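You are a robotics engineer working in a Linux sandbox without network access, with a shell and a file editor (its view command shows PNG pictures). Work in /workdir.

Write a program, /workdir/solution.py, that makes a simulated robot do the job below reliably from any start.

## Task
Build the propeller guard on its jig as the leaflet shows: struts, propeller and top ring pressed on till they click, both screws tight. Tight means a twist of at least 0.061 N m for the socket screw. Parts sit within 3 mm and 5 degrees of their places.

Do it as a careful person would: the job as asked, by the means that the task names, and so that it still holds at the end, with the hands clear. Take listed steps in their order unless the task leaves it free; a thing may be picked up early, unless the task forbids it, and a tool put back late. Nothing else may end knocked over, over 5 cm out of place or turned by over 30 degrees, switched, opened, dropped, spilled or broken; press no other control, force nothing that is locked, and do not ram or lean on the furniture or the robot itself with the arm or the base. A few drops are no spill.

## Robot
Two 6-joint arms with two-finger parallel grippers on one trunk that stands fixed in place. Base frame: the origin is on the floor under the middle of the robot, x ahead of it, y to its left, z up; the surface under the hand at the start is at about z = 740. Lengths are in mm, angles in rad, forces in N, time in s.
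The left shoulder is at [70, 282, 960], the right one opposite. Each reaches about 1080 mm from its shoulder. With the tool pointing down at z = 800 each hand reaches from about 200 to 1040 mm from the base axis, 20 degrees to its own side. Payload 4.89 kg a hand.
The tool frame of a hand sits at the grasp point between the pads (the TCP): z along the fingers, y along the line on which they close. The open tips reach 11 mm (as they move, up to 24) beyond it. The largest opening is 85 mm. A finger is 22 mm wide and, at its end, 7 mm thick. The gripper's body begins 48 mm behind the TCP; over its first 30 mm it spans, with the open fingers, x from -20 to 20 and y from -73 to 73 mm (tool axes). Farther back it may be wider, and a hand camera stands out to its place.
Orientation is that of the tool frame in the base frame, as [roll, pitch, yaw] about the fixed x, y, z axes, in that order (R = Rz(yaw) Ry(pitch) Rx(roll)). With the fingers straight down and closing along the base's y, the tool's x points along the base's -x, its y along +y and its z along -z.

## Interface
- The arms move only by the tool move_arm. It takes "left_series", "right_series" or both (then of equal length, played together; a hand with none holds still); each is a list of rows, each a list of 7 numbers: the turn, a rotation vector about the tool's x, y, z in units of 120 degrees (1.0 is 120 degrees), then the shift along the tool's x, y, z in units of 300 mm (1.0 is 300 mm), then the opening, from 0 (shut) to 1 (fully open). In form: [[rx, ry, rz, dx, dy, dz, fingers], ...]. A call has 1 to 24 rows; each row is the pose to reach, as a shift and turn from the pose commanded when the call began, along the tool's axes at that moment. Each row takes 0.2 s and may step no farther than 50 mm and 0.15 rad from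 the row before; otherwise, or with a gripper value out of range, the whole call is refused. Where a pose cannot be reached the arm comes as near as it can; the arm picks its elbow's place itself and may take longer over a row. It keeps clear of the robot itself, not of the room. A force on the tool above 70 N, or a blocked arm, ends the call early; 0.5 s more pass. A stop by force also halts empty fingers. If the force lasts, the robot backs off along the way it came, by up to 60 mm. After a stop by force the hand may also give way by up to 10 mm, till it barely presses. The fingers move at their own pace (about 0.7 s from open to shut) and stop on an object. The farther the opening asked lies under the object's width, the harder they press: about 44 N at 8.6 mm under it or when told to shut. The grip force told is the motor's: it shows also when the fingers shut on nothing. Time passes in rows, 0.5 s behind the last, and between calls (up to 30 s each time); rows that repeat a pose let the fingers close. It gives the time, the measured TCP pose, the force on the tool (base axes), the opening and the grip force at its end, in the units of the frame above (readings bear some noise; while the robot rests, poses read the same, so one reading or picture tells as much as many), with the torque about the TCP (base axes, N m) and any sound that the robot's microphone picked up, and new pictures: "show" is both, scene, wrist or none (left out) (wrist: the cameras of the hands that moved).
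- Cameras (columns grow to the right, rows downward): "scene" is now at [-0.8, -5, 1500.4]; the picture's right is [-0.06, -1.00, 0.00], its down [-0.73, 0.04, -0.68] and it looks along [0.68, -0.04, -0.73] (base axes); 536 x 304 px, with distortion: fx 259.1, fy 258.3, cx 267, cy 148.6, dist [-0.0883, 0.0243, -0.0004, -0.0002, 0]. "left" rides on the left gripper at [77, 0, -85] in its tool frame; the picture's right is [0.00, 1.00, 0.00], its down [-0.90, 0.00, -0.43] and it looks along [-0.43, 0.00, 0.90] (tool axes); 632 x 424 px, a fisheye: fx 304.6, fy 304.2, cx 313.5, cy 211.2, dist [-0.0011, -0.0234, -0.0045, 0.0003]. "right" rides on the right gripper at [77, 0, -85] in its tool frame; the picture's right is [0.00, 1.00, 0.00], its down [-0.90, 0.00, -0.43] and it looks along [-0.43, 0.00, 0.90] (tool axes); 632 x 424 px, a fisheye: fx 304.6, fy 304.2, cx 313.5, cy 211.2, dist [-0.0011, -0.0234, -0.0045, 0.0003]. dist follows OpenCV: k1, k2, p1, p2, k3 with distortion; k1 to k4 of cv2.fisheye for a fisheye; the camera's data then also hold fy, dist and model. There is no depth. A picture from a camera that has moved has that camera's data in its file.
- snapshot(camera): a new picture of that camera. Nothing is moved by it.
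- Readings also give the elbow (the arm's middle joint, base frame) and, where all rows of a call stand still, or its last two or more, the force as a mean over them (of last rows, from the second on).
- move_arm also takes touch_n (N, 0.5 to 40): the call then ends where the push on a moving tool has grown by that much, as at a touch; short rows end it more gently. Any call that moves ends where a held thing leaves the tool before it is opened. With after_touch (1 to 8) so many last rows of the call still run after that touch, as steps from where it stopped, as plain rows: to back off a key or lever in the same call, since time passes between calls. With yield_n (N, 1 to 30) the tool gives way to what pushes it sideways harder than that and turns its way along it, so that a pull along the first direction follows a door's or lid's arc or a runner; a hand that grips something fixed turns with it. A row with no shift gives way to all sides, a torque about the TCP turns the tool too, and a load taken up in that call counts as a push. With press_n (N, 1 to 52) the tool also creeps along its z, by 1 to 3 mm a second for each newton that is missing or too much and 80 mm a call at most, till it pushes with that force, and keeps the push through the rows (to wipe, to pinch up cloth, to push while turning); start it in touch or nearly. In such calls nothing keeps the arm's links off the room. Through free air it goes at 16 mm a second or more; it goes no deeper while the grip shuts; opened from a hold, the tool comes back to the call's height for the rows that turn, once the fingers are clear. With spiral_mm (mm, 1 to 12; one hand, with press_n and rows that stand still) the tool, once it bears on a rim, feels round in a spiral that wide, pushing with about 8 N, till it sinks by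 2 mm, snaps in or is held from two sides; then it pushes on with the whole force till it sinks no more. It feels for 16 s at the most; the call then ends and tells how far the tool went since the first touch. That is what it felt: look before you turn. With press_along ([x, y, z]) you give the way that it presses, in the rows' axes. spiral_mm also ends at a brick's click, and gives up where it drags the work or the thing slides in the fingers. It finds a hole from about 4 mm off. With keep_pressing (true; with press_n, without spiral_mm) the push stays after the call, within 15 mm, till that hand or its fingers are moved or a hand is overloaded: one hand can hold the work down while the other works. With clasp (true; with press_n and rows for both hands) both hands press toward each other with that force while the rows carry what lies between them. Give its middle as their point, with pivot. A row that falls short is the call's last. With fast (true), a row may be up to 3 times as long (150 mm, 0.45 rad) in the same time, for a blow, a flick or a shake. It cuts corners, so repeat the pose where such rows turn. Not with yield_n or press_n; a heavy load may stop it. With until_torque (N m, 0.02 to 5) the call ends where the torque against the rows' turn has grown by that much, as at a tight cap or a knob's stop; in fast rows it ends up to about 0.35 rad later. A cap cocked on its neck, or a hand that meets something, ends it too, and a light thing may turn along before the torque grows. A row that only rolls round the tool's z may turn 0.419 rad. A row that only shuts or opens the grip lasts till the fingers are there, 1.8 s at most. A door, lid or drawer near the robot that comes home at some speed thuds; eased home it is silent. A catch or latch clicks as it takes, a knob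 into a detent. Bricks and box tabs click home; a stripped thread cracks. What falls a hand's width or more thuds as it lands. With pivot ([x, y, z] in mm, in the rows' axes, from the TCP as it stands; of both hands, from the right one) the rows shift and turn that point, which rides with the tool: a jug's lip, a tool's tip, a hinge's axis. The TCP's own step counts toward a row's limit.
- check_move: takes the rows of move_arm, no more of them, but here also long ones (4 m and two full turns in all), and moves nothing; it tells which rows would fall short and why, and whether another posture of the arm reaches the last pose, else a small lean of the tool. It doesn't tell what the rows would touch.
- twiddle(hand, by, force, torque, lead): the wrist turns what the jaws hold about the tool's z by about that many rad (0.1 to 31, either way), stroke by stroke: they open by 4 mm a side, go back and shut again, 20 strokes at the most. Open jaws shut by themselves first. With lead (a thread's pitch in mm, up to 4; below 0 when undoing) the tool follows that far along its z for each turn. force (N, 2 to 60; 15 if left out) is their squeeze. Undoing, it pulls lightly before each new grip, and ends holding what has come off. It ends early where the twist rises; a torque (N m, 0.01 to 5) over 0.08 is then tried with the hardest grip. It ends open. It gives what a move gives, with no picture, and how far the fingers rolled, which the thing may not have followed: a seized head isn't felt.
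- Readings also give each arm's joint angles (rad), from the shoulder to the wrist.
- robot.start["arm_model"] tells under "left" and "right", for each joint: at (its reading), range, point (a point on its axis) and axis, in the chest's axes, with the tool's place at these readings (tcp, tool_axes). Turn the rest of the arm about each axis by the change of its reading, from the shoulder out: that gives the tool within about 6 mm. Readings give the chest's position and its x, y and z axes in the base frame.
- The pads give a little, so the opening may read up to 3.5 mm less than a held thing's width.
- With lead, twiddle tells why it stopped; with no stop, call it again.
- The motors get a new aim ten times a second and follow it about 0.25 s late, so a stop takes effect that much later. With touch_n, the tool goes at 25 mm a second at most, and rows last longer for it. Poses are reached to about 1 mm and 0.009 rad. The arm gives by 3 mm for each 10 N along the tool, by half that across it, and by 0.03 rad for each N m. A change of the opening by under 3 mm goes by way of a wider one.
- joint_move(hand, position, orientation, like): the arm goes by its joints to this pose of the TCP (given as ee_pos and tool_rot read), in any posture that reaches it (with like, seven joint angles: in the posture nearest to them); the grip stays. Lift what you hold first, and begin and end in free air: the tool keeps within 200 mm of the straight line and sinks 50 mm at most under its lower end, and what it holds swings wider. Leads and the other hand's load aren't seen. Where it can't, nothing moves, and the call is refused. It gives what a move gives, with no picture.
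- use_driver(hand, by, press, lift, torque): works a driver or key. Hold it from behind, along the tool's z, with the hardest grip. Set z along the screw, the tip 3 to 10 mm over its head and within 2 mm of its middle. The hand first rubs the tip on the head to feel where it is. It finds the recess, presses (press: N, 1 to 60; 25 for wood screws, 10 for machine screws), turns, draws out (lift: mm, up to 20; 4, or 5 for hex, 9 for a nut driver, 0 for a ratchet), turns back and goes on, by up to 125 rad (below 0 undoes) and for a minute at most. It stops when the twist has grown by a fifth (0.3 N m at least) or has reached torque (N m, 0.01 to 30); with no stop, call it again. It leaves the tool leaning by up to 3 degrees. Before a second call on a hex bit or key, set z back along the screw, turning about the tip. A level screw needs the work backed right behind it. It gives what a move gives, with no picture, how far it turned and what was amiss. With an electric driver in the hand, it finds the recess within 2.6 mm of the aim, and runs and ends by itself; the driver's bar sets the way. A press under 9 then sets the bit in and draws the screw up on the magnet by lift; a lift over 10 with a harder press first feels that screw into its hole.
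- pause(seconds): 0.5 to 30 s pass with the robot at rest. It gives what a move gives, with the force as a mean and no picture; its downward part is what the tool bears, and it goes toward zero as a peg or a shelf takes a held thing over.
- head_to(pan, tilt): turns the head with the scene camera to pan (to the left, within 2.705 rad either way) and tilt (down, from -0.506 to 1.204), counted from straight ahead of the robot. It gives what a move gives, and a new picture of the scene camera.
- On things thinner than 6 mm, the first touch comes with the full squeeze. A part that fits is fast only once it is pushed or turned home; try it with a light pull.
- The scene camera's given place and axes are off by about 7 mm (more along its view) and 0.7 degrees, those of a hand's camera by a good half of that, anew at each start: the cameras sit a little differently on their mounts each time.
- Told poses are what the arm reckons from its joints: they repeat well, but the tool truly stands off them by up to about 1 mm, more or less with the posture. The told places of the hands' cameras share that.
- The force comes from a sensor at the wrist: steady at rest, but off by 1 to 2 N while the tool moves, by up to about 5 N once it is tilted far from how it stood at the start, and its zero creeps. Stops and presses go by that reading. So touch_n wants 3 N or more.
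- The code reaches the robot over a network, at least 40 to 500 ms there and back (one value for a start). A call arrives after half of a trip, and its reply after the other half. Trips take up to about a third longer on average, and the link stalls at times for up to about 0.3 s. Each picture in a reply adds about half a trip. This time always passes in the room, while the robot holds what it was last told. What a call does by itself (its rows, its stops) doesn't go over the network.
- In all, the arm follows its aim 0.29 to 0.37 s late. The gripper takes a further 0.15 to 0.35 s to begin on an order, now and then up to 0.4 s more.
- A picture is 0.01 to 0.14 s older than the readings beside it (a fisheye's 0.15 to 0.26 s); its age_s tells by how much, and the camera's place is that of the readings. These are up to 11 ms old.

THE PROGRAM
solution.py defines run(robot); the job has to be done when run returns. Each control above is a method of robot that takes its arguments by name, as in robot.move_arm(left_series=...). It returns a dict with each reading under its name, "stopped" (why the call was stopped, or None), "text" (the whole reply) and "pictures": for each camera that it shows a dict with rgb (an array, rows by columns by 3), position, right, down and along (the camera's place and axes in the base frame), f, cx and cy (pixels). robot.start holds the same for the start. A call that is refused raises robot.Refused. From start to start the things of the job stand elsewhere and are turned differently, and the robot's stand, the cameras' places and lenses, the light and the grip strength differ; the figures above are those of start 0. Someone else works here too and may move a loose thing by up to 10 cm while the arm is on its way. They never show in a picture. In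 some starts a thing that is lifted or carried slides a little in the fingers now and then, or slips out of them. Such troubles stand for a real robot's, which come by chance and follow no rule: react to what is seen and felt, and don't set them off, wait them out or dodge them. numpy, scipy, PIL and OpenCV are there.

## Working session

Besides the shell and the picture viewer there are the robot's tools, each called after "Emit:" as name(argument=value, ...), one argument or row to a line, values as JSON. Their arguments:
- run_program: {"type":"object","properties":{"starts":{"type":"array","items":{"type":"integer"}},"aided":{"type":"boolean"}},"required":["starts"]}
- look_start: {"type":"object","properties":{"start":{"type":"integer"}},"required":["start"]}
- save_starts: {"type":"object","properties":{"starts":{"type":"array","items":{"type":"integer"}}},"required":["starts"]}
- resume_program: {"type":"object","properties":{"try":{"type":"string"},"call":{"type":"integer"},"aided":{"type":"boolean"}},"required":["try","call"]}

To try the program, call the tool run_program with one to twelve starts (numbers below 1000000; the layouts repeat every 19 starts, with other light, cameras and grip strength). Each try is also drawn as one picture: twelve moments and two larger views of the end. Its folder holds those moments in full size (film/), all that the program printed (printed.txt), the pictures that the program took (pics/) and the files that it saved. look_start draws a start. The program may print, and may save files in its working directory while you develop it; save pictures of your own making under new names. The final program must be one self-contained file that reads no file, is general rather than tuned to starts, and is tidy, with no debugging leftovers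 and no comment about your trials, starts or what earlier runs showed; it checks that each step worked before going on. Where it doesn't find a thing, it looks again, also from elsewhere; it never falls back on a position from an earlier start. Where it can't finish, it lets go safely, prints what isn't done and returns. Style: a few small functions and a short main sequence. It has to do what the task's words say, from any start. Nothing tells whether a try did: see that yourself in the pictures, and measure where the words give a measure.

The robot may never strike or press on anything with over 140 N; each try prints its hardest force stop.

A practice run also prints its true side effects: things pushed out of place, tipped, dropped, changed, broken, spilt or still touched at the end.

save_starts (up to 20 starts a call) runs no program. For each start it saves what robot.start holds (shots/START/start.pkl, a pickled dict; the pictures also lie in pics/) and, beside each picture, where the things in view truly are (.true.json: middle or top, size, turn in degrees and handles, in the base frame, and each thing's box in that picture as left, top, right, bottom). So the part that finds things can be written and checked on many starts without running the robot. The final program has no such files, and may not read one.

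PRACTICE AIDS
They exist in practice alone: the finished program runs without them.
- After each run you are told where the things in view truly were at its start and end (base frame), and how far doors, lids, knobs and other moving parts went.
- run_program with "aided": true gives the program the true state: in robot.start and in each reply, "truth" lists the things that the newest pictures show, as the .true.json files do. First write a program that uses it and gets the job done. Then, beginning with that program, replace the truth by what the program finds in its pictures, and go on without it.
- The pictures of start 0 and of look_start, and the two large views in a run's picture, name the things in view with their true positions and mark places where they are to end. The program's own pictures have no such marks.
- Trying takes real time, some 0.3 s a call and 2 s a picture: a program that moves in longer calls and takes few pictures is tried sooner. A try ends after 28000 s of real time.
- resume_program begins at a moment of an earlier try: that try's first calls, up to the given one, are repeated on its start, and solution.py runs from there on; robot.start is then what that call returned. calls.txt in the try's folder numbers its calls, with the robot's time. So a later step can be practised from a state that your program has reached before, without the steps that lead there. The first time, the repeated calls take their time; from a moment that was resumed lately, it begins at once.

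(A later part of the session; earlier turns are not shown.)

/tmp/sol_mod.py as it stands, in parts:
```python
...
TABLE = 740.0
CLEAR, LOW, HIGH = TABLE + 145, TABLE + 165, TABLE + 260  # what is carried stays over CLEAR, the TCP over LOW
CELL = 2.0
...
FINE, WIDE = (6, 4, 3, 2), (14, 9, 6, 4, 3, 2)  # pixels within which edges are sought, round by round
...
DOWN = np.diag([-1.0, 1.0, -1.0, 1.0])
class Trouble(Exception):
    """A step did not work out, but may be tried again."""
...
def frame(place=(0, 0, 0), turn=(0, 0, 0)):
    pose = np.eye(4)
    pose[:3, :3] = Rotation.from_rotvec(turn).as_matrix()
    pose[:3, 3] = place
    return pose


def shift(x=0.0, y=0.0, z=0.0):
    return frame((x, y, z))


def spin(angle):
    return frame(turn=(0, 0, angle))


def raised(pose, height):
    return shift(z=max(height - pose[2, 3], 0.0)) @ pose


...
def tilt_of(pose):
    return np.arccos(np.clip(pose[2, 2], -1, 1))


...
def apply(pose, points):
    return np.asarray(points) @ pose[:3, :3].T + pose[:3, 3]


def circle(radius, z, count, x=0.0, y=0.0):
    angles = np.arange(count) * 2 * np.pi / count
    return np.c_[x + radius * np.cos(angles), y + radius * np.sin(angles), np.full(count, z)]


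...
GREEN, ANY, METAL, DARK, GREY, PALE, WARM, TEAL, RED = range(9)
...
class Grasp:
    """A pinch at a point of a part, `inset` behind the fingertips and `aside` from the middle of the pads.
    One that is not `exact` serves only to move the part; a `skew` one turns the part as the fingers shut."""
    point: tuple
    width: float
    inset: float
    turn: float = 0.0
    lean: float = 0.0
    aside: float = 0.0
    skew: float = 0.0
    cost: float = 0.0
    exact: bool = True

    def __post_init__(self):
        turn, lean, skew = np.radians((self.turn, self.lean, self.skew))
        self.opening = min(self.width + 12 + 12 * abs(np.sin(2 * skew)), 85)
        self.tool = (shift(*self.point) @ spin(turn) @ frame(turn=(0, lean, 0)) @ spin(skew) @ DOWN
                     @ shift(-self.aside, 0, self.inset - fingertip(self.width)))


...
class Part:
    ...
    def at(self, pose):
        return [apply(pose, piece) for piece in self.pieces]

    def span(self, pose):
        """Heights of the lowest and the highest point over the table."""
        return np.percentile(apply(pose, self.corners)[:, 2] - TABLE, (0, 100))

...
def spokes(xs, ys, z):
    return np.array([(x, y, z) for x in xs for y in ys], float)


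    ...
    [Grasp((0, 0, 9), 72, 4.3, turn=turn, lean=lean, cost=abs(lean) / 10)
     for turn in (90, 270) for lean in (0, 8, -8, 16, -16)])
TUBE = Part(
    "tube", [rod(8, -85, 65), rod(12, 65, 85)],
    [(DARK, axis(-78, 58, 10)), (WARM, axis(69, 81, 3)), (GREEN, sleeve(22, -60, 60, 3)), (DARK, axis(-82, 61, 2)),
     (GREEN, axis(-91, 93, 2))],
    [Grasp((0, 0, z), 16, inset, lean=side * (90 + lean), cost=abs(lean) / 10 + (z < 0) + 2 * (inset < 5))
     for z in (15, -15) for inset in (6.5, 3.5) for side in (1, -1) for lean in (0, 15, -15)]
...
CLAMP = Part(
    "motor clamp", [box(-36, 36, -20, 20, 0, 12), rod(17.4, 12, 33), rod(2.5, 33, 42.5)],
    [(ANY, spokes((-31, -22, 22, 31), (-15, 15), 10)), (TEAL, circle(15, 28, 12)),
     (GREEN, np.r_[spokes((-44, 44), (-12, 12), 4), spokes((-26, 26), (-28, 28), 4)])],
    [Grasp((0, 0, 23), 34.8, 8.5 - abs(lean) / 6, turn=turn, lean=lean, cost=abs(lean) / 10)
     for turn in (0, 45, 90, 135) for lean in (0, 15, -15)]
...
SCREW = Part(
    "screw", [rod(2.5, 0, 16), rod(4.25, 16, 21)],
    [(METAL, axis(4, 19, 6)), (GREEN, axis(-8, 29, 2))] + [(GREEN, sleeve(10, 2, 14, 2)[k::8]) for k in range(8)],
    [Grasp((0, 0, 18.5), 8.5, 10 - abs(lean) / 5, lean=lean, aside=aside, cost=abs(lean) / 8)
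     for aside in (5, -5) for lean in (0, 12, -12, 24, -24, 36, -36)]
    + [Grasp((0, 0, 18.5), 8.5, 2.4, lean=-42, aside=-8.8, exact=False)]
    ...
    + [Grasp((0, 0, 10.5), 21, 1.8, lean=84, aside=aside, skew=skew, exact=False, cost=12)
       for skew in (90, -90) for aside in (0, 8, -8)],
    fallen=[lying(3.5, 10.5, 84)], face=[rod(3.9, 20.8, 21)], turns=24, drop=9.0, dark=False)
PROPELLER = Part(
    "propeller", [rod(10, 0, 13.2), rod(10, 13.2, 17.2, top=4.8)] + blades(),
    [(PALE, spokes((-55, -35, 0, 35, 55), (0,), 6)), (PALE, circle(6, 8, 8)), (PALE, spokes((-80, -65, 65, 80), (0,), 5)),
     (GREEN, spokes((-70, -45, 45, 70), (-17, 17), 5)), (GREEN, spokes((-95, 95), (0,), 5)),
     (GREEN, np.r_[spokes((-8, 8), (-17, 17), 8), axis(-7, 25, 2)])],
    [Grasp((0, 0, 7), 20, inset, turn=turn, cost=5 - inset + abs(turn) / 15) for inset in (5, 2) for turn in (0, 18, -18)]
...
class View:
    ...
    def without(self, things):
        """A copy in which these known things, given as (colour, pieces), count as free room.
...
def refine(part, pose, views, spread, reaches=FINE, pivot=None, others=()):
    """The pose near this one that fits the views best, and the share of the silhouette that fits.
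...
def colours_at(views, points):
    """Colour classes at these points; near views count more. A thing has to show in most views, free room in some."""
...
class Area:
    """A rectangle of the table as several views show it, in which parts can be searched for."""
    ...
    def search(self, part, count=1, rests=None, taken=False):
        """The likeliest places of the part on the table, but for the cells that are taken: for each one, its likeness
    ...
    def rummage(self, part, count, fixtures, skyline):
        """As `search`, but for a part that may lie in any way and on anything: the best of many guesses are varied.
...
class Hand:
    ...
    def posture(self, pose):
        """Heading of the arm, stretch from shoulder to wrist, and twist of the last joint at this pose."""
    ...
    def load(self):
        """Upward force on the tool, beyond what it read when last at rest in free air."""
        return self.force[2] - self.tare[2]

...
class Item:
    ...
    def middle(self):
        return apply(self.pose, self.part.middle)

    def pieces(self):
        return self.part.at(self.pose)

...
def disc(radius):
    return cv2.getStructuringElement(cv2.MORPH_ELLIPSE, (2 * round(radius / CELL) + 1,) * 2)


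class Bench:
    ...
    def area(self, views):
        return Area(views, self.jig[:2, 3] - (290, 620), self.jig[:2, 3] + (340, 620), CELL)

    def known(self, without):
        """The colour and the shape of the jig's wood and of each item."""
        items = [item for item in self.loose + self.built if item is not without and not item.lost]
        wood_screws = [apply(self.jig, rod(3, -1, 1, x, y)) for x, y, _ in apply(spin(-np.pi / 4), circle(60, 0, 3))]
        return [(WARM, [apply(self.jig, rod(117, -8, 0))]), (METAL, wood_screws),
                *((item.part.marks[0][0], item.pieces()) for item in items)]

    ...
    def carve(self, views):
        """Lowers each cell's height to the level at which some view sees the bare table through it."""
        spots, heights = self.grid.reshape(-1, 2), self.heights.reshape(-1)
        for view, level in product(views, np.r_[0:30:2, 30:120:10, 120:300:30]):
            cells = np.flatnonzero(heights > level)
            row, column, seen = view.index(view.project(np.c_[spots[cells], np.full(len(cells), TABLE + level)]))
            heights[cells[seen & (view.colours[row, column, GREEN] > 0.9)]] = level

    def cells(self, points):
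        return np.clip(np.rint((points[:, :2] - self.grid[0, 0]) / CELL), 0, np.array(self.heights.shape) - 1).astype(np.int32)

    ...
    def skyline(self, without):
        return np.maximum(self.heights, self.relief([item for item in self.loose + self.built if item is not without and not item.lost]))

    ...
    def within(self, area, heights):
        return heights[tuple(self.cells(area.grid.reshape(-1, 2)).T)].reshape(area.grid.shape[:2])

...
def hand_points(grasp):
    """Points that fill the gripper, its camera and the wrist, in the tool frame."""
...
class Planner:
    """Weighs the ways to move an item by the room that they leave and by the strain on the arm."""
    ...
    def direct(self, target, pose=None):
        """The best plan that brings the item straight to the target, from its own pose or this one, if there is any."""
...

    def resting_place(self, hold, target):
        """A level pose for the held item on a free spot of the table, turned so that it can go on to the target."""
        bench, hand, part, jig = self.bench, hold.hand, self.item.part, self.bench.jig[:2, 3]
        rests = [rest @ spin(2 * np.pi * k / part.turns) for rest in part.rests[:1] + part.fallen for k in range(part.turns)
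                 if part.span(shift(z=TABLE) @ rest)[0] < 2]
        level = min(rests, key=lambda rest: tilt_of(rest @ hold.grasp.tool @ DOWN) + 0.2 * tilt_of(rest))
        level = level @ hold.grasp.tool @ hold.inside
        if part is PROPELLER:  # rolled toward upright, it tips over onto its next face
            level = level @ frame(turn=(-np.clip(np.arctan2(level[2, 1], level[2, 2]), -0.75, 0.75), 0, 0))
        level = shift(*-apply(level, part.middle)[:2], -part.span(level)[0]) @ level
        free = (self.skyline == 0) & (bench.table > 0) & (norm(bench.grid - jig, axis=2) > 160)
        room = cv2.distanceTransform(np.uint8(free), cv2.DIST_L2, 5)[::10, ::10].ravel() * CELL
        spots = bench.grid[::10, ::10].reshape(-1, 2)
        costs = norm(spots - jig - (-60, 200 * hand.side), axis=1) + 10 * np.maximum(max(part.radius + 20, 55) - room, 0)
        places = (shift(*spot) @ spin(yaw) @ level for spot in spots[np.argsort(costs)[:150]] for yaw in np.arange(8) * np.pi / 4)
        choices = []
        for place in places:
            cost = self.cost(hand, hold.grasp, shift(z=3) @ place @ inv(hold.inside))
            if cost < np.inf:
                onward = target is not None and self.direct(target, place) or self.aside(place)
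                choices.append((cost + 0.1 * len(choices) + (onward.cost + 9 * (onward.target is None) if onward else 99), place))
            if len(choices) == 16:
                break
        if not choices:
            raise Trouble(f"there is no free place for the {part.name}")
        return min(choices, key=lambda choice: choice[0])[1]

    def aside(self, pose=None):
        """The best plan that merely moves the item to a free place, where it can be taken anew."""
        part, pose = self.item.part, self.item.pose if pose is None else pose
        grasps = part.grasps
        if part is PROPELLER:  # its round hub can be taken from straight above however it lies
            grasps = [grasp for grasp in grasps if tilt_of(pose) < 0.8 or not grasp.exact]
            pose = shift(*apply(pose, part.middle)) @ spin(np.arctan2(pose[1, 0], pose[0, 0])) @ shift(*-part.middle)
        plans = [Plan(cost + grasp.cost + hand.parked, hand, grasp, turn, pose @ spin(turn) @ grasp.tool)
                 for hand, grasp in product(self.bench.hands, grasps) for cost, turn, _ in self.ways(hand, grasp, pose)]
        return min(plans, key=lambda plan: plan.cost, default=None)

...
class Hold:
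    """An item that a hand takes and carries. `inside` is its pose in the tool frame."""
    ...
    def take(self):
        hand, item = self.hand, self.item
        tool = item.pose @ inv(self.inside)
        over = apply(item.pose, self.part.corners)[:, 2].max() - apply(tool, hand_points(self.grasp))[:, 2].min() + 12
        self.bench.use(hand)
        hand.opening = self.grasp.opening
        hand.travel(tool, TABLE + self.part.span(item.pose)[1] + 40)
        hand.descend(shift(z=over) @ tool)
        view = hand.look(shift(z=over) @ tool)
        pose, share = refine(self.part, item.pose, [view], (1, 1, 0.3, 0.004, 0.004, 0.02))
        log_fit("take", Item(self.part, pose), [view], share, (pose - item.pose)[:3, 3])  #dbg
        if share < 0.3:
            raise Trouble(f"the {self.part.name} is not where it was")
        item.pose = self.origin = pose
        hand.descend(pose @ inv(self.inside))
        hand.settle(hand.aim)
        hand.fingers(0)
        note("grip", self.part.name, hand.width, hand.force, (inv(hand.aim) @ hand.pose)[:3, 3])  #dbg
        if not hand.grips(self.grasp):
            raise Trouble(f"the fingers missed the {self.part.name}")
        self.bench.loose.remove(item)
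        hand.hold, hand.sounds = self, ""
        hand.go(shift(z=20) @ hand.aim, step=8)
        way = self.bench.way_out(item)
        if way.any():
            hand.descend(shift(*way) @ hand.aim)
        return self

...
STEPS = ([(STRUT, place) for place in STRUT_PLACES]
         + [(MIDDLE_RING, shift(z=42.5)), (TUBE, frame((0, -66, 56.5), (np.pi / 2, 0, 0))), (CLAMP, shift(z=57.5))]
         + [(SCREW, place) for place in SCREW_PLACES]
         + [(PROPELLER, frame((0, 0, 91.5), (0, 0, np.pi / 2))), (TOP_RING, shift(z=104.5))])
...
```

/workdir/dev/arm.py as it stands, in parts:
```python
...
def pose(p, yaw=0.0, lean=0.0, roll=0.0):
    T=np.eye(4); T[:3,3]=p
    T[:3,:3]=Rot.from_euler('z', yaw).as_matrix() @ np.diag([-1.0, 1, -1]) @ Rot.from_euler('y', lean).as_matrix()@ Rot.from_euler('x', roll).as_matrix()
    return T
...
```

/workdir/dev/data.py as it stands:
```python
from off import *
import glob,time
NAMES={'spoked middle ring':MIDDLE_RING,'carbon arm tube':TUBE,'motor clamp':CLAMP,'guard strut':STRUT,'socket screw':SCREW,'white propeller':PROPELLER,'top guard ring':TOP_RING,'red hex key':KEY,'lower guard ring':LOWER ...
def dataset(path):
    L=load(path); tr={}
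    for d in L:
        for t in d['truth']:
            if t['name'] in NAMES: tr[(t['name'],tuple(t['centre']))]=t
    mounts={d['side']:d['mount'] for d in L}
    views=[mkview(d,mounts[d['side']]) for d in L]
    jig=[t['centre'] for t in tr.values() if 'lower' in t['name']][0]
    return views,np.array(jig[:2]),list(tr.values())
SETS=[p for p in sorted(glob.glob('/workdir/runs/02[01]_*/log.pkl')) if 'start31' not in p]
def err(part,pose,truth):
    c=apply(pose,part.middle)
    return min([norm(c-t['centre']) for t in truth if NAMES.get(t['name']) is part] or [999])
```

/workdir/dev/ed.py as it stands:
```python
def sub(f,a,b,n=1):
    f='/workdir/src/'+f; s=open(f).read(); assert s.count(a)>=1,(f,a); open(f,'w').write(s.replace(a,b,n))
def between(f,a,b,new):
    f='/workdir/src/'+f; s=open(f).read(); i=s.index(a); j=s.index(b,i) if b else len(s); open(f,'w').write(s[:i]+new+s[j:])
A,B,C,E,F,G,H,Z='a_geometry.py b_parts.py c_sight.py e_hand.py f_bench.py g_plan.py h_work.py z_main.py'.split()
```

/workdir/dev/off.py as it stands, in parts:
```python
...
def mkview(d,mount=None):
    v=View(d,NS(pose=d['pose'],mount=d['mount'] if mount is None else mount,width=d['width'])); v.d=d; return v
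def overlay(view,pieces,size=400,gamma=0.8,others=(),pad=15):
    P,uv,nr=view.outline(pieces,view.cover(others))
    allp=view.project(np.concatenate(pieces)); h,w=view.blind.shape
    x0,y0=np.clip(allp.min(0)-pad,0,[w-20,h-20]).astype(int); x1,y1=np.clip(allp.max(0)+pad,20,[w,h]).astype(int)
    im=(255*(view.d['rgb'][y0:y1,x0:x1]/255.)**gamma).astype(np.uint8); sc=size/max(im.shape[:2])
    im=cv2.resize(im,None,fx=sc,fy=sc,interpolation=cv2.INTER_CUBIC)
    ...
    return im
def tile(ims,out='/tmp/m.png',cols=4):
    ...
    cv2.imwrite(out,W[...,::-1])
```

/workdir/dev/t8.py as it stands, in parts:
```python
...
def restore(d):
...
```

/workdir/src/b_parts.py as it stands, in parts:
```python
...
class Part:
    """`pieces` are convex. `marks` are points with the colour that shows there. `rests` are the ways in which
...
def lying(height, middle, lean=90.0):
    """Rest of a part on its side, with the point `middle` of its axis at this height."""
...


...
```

```bash
cd /workdir/dev; cat > /tmp/x.py <<'E'
from ed import *
between(G,"    def resting_place(self","    def aside(self",'''    def free_spots(self, side):
        """Spots on the table, well apart, in the order of how roomy and how handy they are."""
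        bench, jig = self.bench, self.bench.jig[:2, 3]
        free = (self.skyline == 0) & (bench.table > 0) & (norm(bench.grid - jig, axis=2) > 160)
        room = cv2.distanceTransform(np.uint8(free), cv2.DIST_L2, 5).ravel() * CELL
        spots = bench.grid.reshape(-1, 2)
        costs = norm(spots - jig - (-60, 200 * side), axis=1) + 10 * np.maximum(max(self.item.part.radius + 20, 55) - room, 0)
        for _ in range(14):
            spot = spots[costs.argmin()]
            costs[norm(spots - spot, axis=1) < 70] = np.inf
            yield spot

    def resting_place(self, hold, target):
        """A level pose for the held item on a free spot of the table, turned so that it can go on to the target."""
        hand, part, choices, height = hold.hand, self.item.part, [], 3
        rests = [rest @ spin(2 * np.pi * k / part.turns) for rest in part.rests[:1] + part.fallen for k in range(part.turns)
                 if part.span(shift(z=TABLE) @ rest)[0] < 2]
        level = min(rests, key=lambda rest: tilt_of(rest @ hold.grasp.tool @ DOWN) + 0.2 * tilt_of(rest))
        level = level @ hold.grasp.tool @ hold.inside
        if part is PROPELLER and tilt_of(level) > 0.8:  # rolled toward upright, it tips over onto its next face
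            level, height = level @ frame(turn=(np.copysign(0.75, -level[2, 1]), 0, 0)), 8
        level = shift(*-apply(level, part.middle)[:2], -part.span(level)[0]) @ level
        for rank, spot in enumerate(self.free_spots(hand.side)):
            for place in (shift(*spot) @ spin(yaw) @ level for yaw in np.arange(8) * np.pi / 4):
                cost = self.cost(hand, hold.grasp, shift(z=height) @ place @ inv(hold.inside))
                if cost < np.inf:
                    onward = target is not None and self.direct(target, place) or self.aside(place)
                    choices.append((cost + rank / 2 + (onward.cost + 15 * (onward.target is None) if onward else 99), place))
            if any(cost < 10 + rank for cost, _ in choices):
                break
        if not choices:
            raise Trouble(f"there is no free place for the {part.name}")
        return min(choices, key=lambda choice: choice[0])[1]

''')
sub(B,"""    skew: float = 0.0
""","""    skew: float = 0.0
    tip: float = 0.0
""")
sub(B,"""        turn, lean, skew = np.radians((self.turn, self.lean, self.skew))""","""        turn, lean, skew, tip = np.radians((self.turn, self.lean, self.skew, self.tip))""")
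sub(B,"""@ spin(skew) @ DOWN
                     @ shift(""","""@ spin(skew) @ frame(turn=(0, tip, 0))
                     @ DOWN @ shift(""")
sub(B,"""       for skew in (90, -90) for aside in (0, 8, -8)],""","""       for skew in (90, -90) for aside in (0, 8, -8)]
    + [Grasp((0, 0, z), width, 1.8, lean=lean, aside=tip / 3, skew=skew, tip=tip, exact=False, cost=13 + abs(skew) / 30)
       for z, width, skew in ((18.5, 8.5, 0), (18.5, 8.5, 30), (18.5, 8.5, -30), (10.5, 21, 90))
       for lean in (84, -84) for tip in (24, -24)],""")
sub(B,"""     for turn in (90, 270) for lean in (0, 8, -8, 16, -16)])""","""     for turn in (90, 270) for lean in (0, 8, -8, 16, -16)]
    + [Grasp((x, 0, 10), 40, 4, turn=turn, lean=lean, aside=lean / 4, exact=False, cost=4 + abs(lean) / 10)
       for x in (22, -22) for turn in (0, 180) for lean in (0, 20, -20)]
    + [Grasp((0, -101, 9), 24, 4, turn=turn, exact=False, cost=9) for turn in (90, 270)])""")
sub(H,"""        if share < 0.3:
            raise Trouble(f"the {self.part.name} is not where it was")
        item.pose = self.origin = pose
""","""        item.lost = True  # till it is safely in the hand
        if share < 0.3:
            raise Trouble(f"the {self.part.name} is not where it was")
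        item.pose = self.origin = pose
""")
sub(H,"""        hand.hold, hand.sounds = self, \"\"""","""        hand.hold, hand.sounds, item.lost = self, "", False""")
between(F,"        hints = list(area.search(part, 3, part.fallen if","        least = 0.22","""        fallen = reach == 20 and item.rests(part.fallen)
        hints = list(area.search(part, 3, part.fallen if fallen else part.rests))
        hints += area.search(part, 2, part.fallen) if part is SCREW and not fallen else []
""")
E
python - < /tmp/x.py; cat > /tmp/x.py <<'E'
from t8 import *
S.note=lambda *a:None; S.log_bench=lambda *a:None; S.log_fit=lambda *a:None
def get(run,n):
    L=load(f'/workdir/runs/{run}/log.pkl')
    d=[d for d in load(f'/workdir/runs/{run}/bench.pkl') if d['views'][-1]+1==n][0]
    b,item=restore(d); b.last_grasp=None; vs=[mkview(L[k]) for k in d['views']]; f=b.spot(item,vs,d['reach']); item.pose,item.lost=f.pose,False; b.carve(vs); return b,item
def show(b,item,target):
    t=time.time(); p=Planner(b,item).aside(); print(item.part.name,item.middle().round(),'aside',p and (round(p.cost,1),p.hand.name,p.grasp.point,p.grasp.lean,p.grasp.skew,p.grasp.tip))
    if p:
        h=Hold(b,item,p); pl=Planner(b,item).resting_place(h,target); o=target is not None and Planner(b,item).direct(target,pl)
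        print('   place',apply(pl,item.part.middle).round(),np.degrees(tilt_of(pl)).round(),o and (round(o.cost,1),o.hand.name),'t %.1f'%(time.time()-t))
b,i=get('042_start82',64); show(b,i,b.jig@STEPS[len(b.built)-1][1])
b,i=get('042_start82',67); show(b,i,b.jig@STEPS[len(b.built)-1][1])
b,i=get('042_start93',57); show(b,i,b.jig@STEPS[6][1])
b,i=get('042_start90',123); show(b,i,b.jig@STEPS[9][1])
b,i=get('040_start57',132); show(b,i,b.jig@STEPS[11][1])
E
python - < /tmp/x.py
```

```text
strut [594.  16. 754.] aside (np.float64(3.6), 'left', (0, 0, 20), -90, 0.0, 0.0)
   place [579. 178. 746.] 92.0 (np.float64(10.8), 'left') t 1.2
strut [ 834. -331.  744.] aside (np.float64(1.2), 'right', (0, 0, 52), -90, 0.0, 0.0)
   place [ 823. -392.  746.] 92.0 (np.float64(10.9), 'right') t 1.8
middle ring [716.  -3. 764.] aside None
screw [904. -67. 744.] aside None
propeller [ 864. -383.  751.] aside (np.float64(9.1), 'right', (0, 0, 11), 0.0, 0.0, 0.0)
   place [ 631. -213.  753.] 51.0 None t 1.1
```

```bash
cd /workdir/dev; cat > dbg.py <<'E'
from t8 import *
S.note=lambda *a:None; S.log_bench=lambda *a:None; S.log_fit=lambda *a:None
_L={}
def views(run,n):
    if run not in _L: _L.clear(); _L[run]=load(f'/workdir/runs/{run}/log.pkl')
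    d=[d for d in load(f'/workdir/runs/{run}/bench.pkl') if d['views'][-1]+1==n][0]
    b,item=restore(d); b.last_grasp=None; return b,item,[mkview(_L[run][k]) for k in d['views']],d['reach']
def get(run,n):
    b,item,vs,reach=views(run,n); f=b.spot(item,vs,reach); item.pose,item.lost=f.pose,False; b.carve(vs); return b,item
def show(b,item,target):
    t=time.time(); p=Planner(b,item).aside(); print(item.part.name,item.middle().round(),'aside',p and (round(p.cost,1),p.hand.name,p.grasp.point,p.grasp.lean,p.grasp.skew,p.grasp.tip))
    if p:
        h=Hold(b,item,p); pl=Planner(b,item).resting_place(h,target); o=target is not None and Planner(b,item).direct(target,pl)
        print('   place',apply(pl,item.part.middle).round(),np.degrees(tilt_of(pl)).round(),o and (round(o.cost,1),o.hand.name),'t %.1f'%(time.time()-t))
def why(b,item,n=12):
    P_=Planner(b,item); rows=[]
    for g in item.part.grasps:
      for h in b.hands:
        for turn in np.arange(item.part.turns)*2*np.pi/item.part.turns:
            tool=item.pose@spin(turn)@g.tool
            if tilt_of(tool@DOWN)>0.95: continue
            hp=hand_points(g); pts=apply(tool,hp); bad=pts[:,2]<=P_.margins[-1][1][tuple(b.cells(pts).T)]
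            po=h.posture(raised(tool,LOW))
            rows.append((bad.sum()+max(po[1]-806,0)+100*(abs(po[2])>2.85),g.point,g.turn,g.lean,g.skew,g.tip,h.name,'lean %.2f'%tilt_of(tool@DOWN),round(h.posture(tool)[1]),np.round(po[1:],1),bad.sum(),(pts[bad].mean(0).round(),hp[bad].mean(0).round()) if bad.any() else ''))
    for r in sorted(rows,key=lambda r:r[0])[:n]: print(*r[1:])
E
cat > /tmp/x.py <<'E'
from dbg import *
why(*get('042_start93',57)); why(*get('042_start90',123))
E
python - < /tmp/x.py
```

```text
(-22, 0, 10) 0 0 0.0 0.0 left lean 0.06 662 [684.8  -0.9] 1 (array([668., -10., 848.]), array([ 20.,  18., -65.]))
(-22, 0, 10) 0 0 0.0 0.0 right lean 0.06 633 [655.5  -0.1] 1 (array([668., -10., 848.]), array([ 20.,  18., -65.]))
(-22, 0, 10) 180 0 0.0 0.0 left lean 0.06 662 [684.8   2.3] 2 (array([664., -12., 855.]), array([-24., -17., -72.]))
(0, -101, 9) 90 0.0 0.0 0.0 left lean 0.06 763 [782.5  -2.5] 2 (array([813., -94., 844.]), array([ 20., -51., -61.]))
(0, -101, 9) 90 0.0 0.0 0.0 right lean 0.06 650 [672.9  -1.8] 2 (array([813., -94., 844.]), array([ 20., -51., -61.]))
(0, -101, 9) 270 0.0 0.0 0.0 left lean 0.06 763 [782.5   0.6] 2 (array([813., -94., 844.]), array([-20.,  51., -61.]))
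(0, -101, 9) 270 0.0 0.0 0.0 right lean 0.06 650 [672.9   1.4] 2 (array([813., -94., 844.]), array([-20.,  51., -61.]))
(-22, 0, 10) 180 -20 0.0 0.0 left lean 0.30 716 [739.3   2.4] 5 (array([762., -13., 859.]), array([ 24.,  26., -90.]))
(-22, 0, 10) 0 20 0.0 0.0 left lean 0.30 716 [739.3  -0.8] 7 (array([762., -14., 856.]), array([-24., -26., -87.]))
(-22, 0, 10) 0 20 0.0 0.0 right lean 0.30 734 [757.9  -0.1] 7 (array([762., -14., 856.]), array([-24., -26., -87.]))
(22, 0, 10) 180 20 0.0 0.0 left lean 0.40 639 [654.7   2.2] 11 (array([679., -14., 837.]), array([-24.,  -8., -70.]))
(22, 0, 10) 0 -20 0.0 0.0 left lean 0.40 639 [654.7  -0.9] 12 (array([677., -14., 842.]), array([ 24.,  10., -74.]))
(0, 0, 10.5) 0.0 84 90 24 right lean 0.10 789 [808.1  -0.5] 5 (array([863., -37., 790.]), array([ 14.,  50., -24.]))
(0, 0, 10.5) 0.0 -84 90 -24 right lean 0.10 789 [808.1   2.6] 5 (array([863., -37., 790.]), array([-14., -50., -24.]))
(0, 0, 10.5) 0.0 84 90 0.0 right lean 0.26 751 [767.1  -0.5] 9 (array([859., -43., 788.]), array([ 12.,  49., -24.]))
(0, 0, 10.5) 0.0 84 -90 0.0 right lean 0.26 751 [767.1   2.6] 9 (array([859., -43., 788.]), array([-12., -49., -24.]))
(0, 0, 18.5) 0.0 84 30 0.0 right lean 0.00 797 [817.6   0.5] 0 
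(0, 0, 18.5) 0.0 -84 30 0.0 right lean 0.00 797 [817.6  -2.6] 0 
(0, 0, 18.5) 0.0 84 15 0.0 right lean 0.00 799 [818.9   0.8] 0 
(0, 0, 18.5) 0.0 -84 15 0.0 right lean 0.00 799 [818.9  -2.4] 0 
(0, 0, 10.5) 0.0 84 90 24 right lean 0.36 730 [743.5  -0.5] 16 (array([876., -64., 777.]), array([ 14.,  22., -15.]))
(0, 0, 10.5) 0.0 -84 90 -24 right lean 0.36 730 [743.5   2.7] 16 (array([876., -64., 777.]), array([-14., -22., -15.]))
(0, 0, 18.5) 0.0 84 15 0.0 right lean 0.00 803 [823.1   0.8] 0 
(0, 0, 18.5) 0.0 84 30 0.0 right lean 0.00 803 [823.1   0.5] 0 
```

```bash
cd /workdir/dev; cat > /tmp/x.py <<'E'
from ed import *
between(B,"    + [Grasp((0, 0, 18.5), 8.5, 2.4, lean=lean, aside=aside, skew=skew","    + [Grasp((0, 0, 5), 5","""    + [Grasp((0, 0, z), width, inset, lean=lean, aside=aside, skew=skew, tip=tip, exact=False,
             cost=9 + min(abs(skew), 45) / 15 + abs(tip) / 12)
       for z, width, inset, skews in ((18.5, 8.5, 2.4, (0, 15, -15, 30, -30)), (10.5, 21, 1.8, (90,))) for skew in skews
       for lean in (84, -84) for aside, tip in ((0, 0), (7, 0), (-7, 0), (8, 10), (-8, -10), (8, 24), (-8, -24))]
""")
between(B,"""
    + [Grasp((0, 0, 10.5), 21, 1.8""","""
    fallen=[lying(3.5""",",")
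between(B,"    + [Grasp((x, 0, 10), 40, 4","TUBE = Part(","""    + [Grasp((x, 0, 10), 40, 4, turn=turn, lean=lean, aside=lean / 4, exact=False, cost=4 + abs(lean) / 10)
       for x in (17, -17, 25, -25) for turn in (0, 180) for lean in (0, 8, -8, 20, -20)]
    + [Grasp((0, -101, 9), 24, 4, turn=turn, lean=lean, exact=False, cost=9) for turn in (90, 270) for lean in (0, 15, -15)])
""")
E
python - < /tmp/x.py; sed -n '/^SCREW = /,/^PROPELLER/p' ../src/b_parts.py; cat > /tmp/x.py <<'E'
from dbg import *
b,i=get('042_start93',57); show(b,i,b.jig@STEPS[6][1])
b,i=get('042_start90',123); show(b,i,b.jig@STEPS[9][1]); why(b,i,4)
for g in SCREW.grasps:
    if g.skew==0 and g.lean==84:
        pose=shift(z=TABLE)@SCREW.fallen[0]
        t=min((pose@spin(a)@g.tool for a in np.arange(24)*np.pi/12),key=lambda t:tilt_of(t@DOWN)); print(g.tip,g.aside,(apply(t,hand_points(g))[:,2].min()-TABLE).round(2))
E
python - < /tmp/x.py
```

```text
SCREW = Part(
    "screw", [rod(2.5, 0, 16), rod(4.25, 16, 21)],
    [(METAL, axis(4, 19, 6)), (GREEN, axis(-8, 29, 2))] + [(GREEN, sleeve(10, 2, 14, 2)[k::8]) for k in range(8)],
    [Grasp((0, 0, 18.5), 8.5, 10 - abs(lean) / 5, lean=lean, aside=aside, cost=abs(lean) / 8)
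     for aside in (5, -5) for lean in (0, 12, -12, 24, -24, 36, -36)]
    + [Grasp((0, 0, 18.5), 8.5, 2.4, lean=-42, aside=-8.8, exact=False)]
    + [Grasp((0, 0, z), width, inset, lean=lean, aside=aside, skew=skew, tip=tip, exact=False,
             cost=9 + min(abs(skew), 45) / 15 + abs(tip) / 12)
       for z, width, inset, skews in ((18.5, 8.5, 2.4, (0, 15, -15, 30, -30)), (10.5, 21, 1.8, (90,))) for skew in skews
       for lean in (84, -84) for aside, tip in ((0, 0), (7, 0), (-7, 0), (8, 10), (-8, -10), (8, 24), (-8, -24))]
    + [Grasp((0, 0, 5), 5, 1.5, lean=84 * side, aside=-7 * side, exact=False, cost=12) for side in (1, -1)],
    fallen=[lying(3.5, 10.5, 84)], face=[rod(3.9, 20.8, 21)], turns=24, drop=9.0, dark=False)
PROPELLER = Part(
middle ring [716.  -3. 764.] aside (np.float64(6.2), 'right', (-17, 0, 10), 0, 0.0, 0.0)
   place [ 628. -684.  748.] 0.0 (np.float64(1.2), 'right') t 0.2
screw [904. -67. 744.] aside None
(0, 0, 10.5) 0.0 84 90 24 right lean 0.10 789 [808.1  -0.5] 5 (array([863., -37., 790.]), array([ 14.,  50., -24.]))
(0, 0, 10.5) 0.0 -84 90 -24 right lean 0.10 789 [808.1   2.6] 5 (array([863., -37., 790.]), array([-14., -50., -24.]))
(0, 0, 10.5) 0.0 84 90 10 right lean 0.09 792 [811.4  -0.5] 4 (array([860., -39., 790.]), array([ 16.,  50., -25.]))
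(0, 0, 10.5) 0.0 -84 90 -10 right lean 0.09 792 [811.4   2.6] 4 (array([860., -39., 790.]), array([-16., -50., -25.]))
0 0 1.94
0 7 1.94
0 -7 1.94
10 8 -1.33
-10 -8 -1.33
24 8 -5.58
-24 -8 -5.58
0.0 -7 1.43
```

```bash
cd /workdir/dev; cat > /tmp/x.py <<'E'
from ed import *
sub(B,"((0, 0), (7, 0), (-7, 0), (8, 10), (-8, -10), (8, 24), (-8, -24))","((0, 0), (7, 0), (-7, 0), (-8, 10), (8, -10), (-9, 24), (9, -24))")
sub(G,"room = cv2.distanceTransform(np.uint8(free), cv2.DIST_L2, 5).ravel() * CELL","room = cv2.distanceTransform(np.pad(np.uint8(free), 1), cv2.DIST_L2, 5)[1:-1, 1:-1].ravel() * CELL")
E
python - < /tmp/x.py; cat > /tmp/x.py <<'E'
from dbg import *
b,i=get('042_start93',57); show(b,i,b.jig@STEPS[6][1])
b,i=get('042_start90',123); show(b,i,b.jig@STEPS[9][1]); why(b,i,4)
E
python - < /tmp/x.py; cat t21.py; awk "/DROP key/{f=1} f" ../runs/042_start90/notes.txt | cut -c1-140 | head -20
```

```text
middle ring [716.  -3. 764.] aside (np.float64(6.2), 'right', (-17, 0, 10), 0, 0.0, 0.0)
   place [ 868. -616.  748.] 0.0 (np.float64(1.2), 'right') t 0.2
screw [904. -67. 744.] aside (np.float64(15.3), 'right', (0, 0, 18.5), 84, 15, -10)
   place [ 653. -186.  744.] 84.0 None t 30.4
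(0, 0, 18.5) 0.0 84 15 -10 right lean 0.17 780 [798.2   0.8] 0 
(0, 0, 18.5) 0.0 -84 15 10 right lean 0.17 780 [798.2  -2.3] 0 
(0, 0, 18.5) 0.0 84 30 -10 right lean 0.17 773 [790.8   0.5] 0 
(0, 0, 18.5) 0.0 -84 30 10 right lean 0.17 773 [790.8  -2.6] 0 
"""how often a fallen part can be grasped: python t21.py part state..."""
from data import *
import sol_mod as S, os, pickle
os.chdir('/tmp'); S.note=lambda *a:None
P={p.name:p for p in [*KIT,LOWER_RING]}
def state(path):
    d=pickle.load(open('/workdir/runs/'+path,'rb')); b=Bench.__new__(Bench); b.hands=[]
    for n in ('left','right'):
        h=Hand.__new__(Hand); h.name=n; h.side=1 if n=='left' else -1; h.shoulder=np.array([60.,420*h.side,960]); h.parked=False; b.hands.append(h)
    b.jig,b.holder,b.heights,b.table,b.grid=d['jig'],d['holder'],d['heights'],d['table'],d['grid'].astype(float)
    b.loose=[Item(P[n],p,l,t) for n,p,l,t in d['loose']]; b.built=[Item(P[n],p,l,t) for n,p,l,t in d['built']]; return b
if __name__=='__main__':
  part=P[sys.argv[1]]; ims=[]
  for path in sys.argv[2:]:
    b=state(path); rng=np.random.default_rng(0); own=[i for i in b.loose if i.part is part]; b.loose.remove(own[0]); item=Item(part,own[0].pose)
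    pl=Planner(b,item); low=b.heights.copy()
    for i in b.loose+b.built:
        for pc in i.pieces():
            if pc[:,2].min()<TABLE+14: cv2.fillConvexPoly(low,cv2.convexHull(b.cells(pc)[:,::-1].copy()),99)
    im=cv2.cvtColor(np.uint8(np.clip(pl.skyline*1.5+40*(pl.skyline>0),0,255)),cv2.COLOR_GRAY2RGB); n=ok=0; t=time.time()
    while n<int(os.environ.get('N',100)):
        o=own[rng.integers(len(own))].middle()[:2]; xy=o+(b.jig[:2,3]-o)*rng.uniform(0,1)**1.5+rng.normal(0,45,2)
        pose=shift(*xy,TABLE)@spin(rng.uniform(0,6.3))@part.fallen[0]
        ax=apply(pose,axis(0,part.corners[:,2].max(),12)); h=low[tuple(b.cells(ax).T)]
        if h.max()>9 or 0<h.min()<8 or (h.min()==0 and h.max()>0): continue
        if h.min()>8: pose=shift(z=8)@pose
        item.pose=pose; p=pl.aside(pose); r=p or pl.rake(); n+=1; ok+=r is not None; c=b.cells(ax)[:,::-1]
        cv2.line(im,tuple(map(int,c[0])),tuple(map(int,c[-1])),(0,255,0) if p else (0,160,255) if r else (255,0,0)); cv2.circle(im,tuple(map(int,c[-1])),1,(255,255,0))
    print(path,ok/n,'t',(time.time()-t)/n); ims.append(cv2.resize(im[::-1,::-1][:,60:-60],None,fx=1.4,fy=1.4,interpolation=cv2.INTER_NEAREST))
  tile(ims,cols=2)
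[265] DROP key 0.59 [ 110.72 -173.93  251.5 ]
[265] TROUBLE dropped on purpose
[265] FAILED k ch(pose))
    ~~~~~~~^^^^^^^^^^^^^^^^^^^^^^^^^
  File "solution.py", line 720, in go
    return self.play(self.path(goal, step) + [goal] * hold, **options)
           ~~~~~~~~~^^^^^^^^^^^^^^^^^^^^^^^^^^^^^^^^^^^^^^^^^^^^^^^^^^
  File "solution.py", line 705, in play
    self.read(self.robot.move_arm(**{self.name + "_series": rows}, **options))
              ~~~~~~~~~~~~~~~~~~~^^^^^^^^^^^^^^^^^^^^^^^^^^^^^^^^^^^^^^^^^^^^
  File "solution.py", line 1633, in g
    if CALLS[0] > CALLS[1]: raise SystemError("call cap")
                            ^^^^^^^^^^^^^^^^^^^^^^^^^^^^^
SystemError: call cap
```

```bash
cd /workdir/dev; cat > /tmp/x.py <<'E'
from ed import *
sub(G,"(onward.cost + 15 * (onward.target is None) if onward else 99)","(onward.cost + 15 * (onward.target is None is not target) if onward else 99)")
sub(G,"""                    onward = target is not None and self.direct(target, place) or self.aside(place)
                    choices.append((cost + rank / 2 + (onward.cost + 15 * (onward.target is None is not target) if onward else 99), place))
""","""                    direct = target is not None and self.direct(target, place)
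                    onward = direct or self.aside(place)
                    choices.append((cost + rank / 2 + (onward.cost if onward else 99) + 15 * (direct is None), place))
""")
E
python - < /tmp/x.py; cat > /tmp/x.py <<'E'
from dbg import *
S.log_fit=lambda w,i,v,sc,sh:print('   ',i.middle().round(),np.degrees(tilt_of(i.pose)).round(),round(float(sc),2),round(sh,2))
b,item,vs,reach=views('042_start79',75); b.spot(item,vs,reach)
ims=[]
others=[p for i in b.built for p in i.pieces()]
for tilt in (80,84,88):
    pose=shift(760,-41,808)@spin(np.radians(-2))@frame(turn=(np.radians(tilt),0,0))
    for reaches in (FINE,WIDE):
        q,s=refine(TUBE,pose,vs,(3,3,4,.15,.15,.1),reaches); print(tilt,apply(q,TUBE.middle).round(1),np.degrees(tilt_of(q)).round(1),round(s,2))
ims=[overlay(v,TUBE.at(q),400) for v in vs]; tile(ims,cols=4)
kv=[v.without(b.known(item)) for v in vs]
for c,pts in TUBE.marks: print(c,colours_at(kv,apply(q,pts))[:,c].mean().round(2),colours_at(vs,apply(q,pts))[:,c].mean().round(2))
E
python - < /tmp/x.py
```

```text
    [758. -40. 812.] 80.0 0.39 0.36
    [763. -26. 820.] 66.0 0.37 0.33
    [767. -37. 840.] 55.0 0.37 0.23
    [753. -49. 808.] 91.0 0.35 0.14
80 [760.4 -40.5 809. ] 81.7 0.87
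80 [760.4 -40.5 809. ] 81.7 0.88
84 [760.4 -40.5 809. ] 81.7 0.87
84 [760.4 -40.5 809. ] 81.6 0.87
88 [760.4 -40.5 809. ] 81.6 0.87
88 [760.4 -40.5 809. ] 81.7 0.87
3 0.32 0.99
6 0.16 1.0
0 0.96 0.29
3 0.52 0.65
0 1.0 0.5
```

View /tmp/m.png

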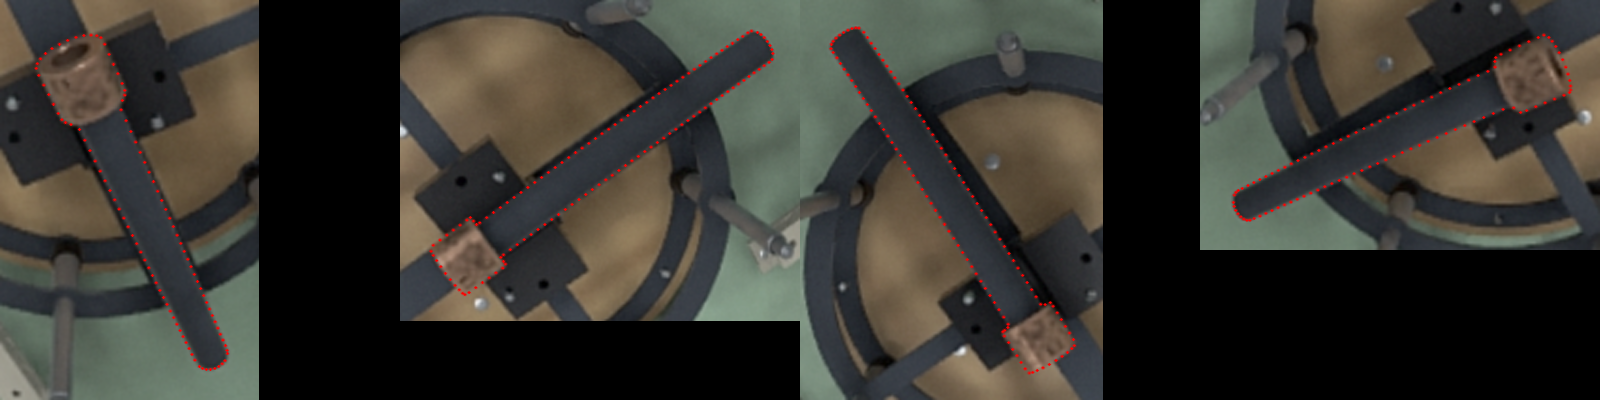

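```bash
cd /workdir/dev; cat > /tmp/x.py <<'E'
from dbg import *
from dataclasses import replace
b,item,vs,reach=views('042_start88',100)
others=[p for i in b.built[7:] for p in i.pieces()]
spot=item.middle()[:2]; area=Area([v.without(b.known(item)) for v in vs],spot-175,spot+175,CELL)
fx=b.within(area, cv2.dilate(b.heights * (norm(b.grid - b.jig[:2, 3], axis=2) > 120), disc(2)))
C2=replace(CLAMP,marks=[(ANY,spokes((-31,-15,0,15,31),(-15,0,15),3)),(ANY,circle(14,26,8)),CLAMP.marks[2]],rests=[lying(20,21,147.5)],fallen=[lying(20,21,131)])
t=time.time(); H=list(area.rummage(C2,4,fx,b.within(area,b.skyline(item)))); print(time.time()-t)
for s,(p,) in H: print(round(s,2),apply(p,CLAMP.middle).round(),np.degrees(tilt_of(p)).round())
res=[]
for s,(p,) in H[:1]:
  m=apply(p,CLAMP.middle); long=p[:3,0]
  for az in np.arange(12)*np.pi/6:
    q=shift(707,13,768)@frame(turn=0.57*np.array([np.cos(az),np.sin(az),0]))@spin(np.radians(23))@frame(turn=(np.pi,0,0))@shift(*-CLAMP.middle)
    r,sh=refine(CLAMP,q,vs,(3,3,4,.15,.15,.1),WIDE,others=others); res.append((sh,r)); print(round(az,1),round(sh,2),apply(r,CLAMP.middle).round(),np.degrees(tilt_of(r)).round())
sh,r=max(res,key=lambda r:r[0]); print(r.round(2))
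tile([overlay(v,CLAMP.at(r),400,others=others) for v in vs],cols=4)
E
python - < /tmp/x.py
```

```text
3.493079662322998
0.94 [716.  17. 753.] 126.0
0.94 [707.  15. 771.] 148.0
0.9 [721.  24. 770.] 130.0
0.89 [701.  11. 751.] 141.0
0.0 0.41 [707.  18. 763.] 165.0
0.5 0.29 [706.  18. 766.] 159.0
1.0 0.31 [706.  18. 765.] 161.0
1.6 0.63 [705.  19. 768.] 151.0
2.1 0.74 [706.  13. 769.] 146.0
2.6 0.74 [706.  12. 769.] 146.0
3.1 0.8 [706.  12. 769.] 146.0
3.7 0.78 [706.  12. 769.] 147.0
4.2 0.71 [705.  13. 769.] 148.0
4.7 0.48 [706.  13. 775.] 162.0
5.2 0.42 [706.  14. 775.] 163.0
5.8 0.53 [705.  21. 769.] 155.0
[[  0.85   0.38  -0.37 713.6 ]
 [  0.21  -0.88  -0.42  21.33]
 [ -0.48   0.28  -0.83 786.29]
 [  0.     0.     0.     1.  ]]
```

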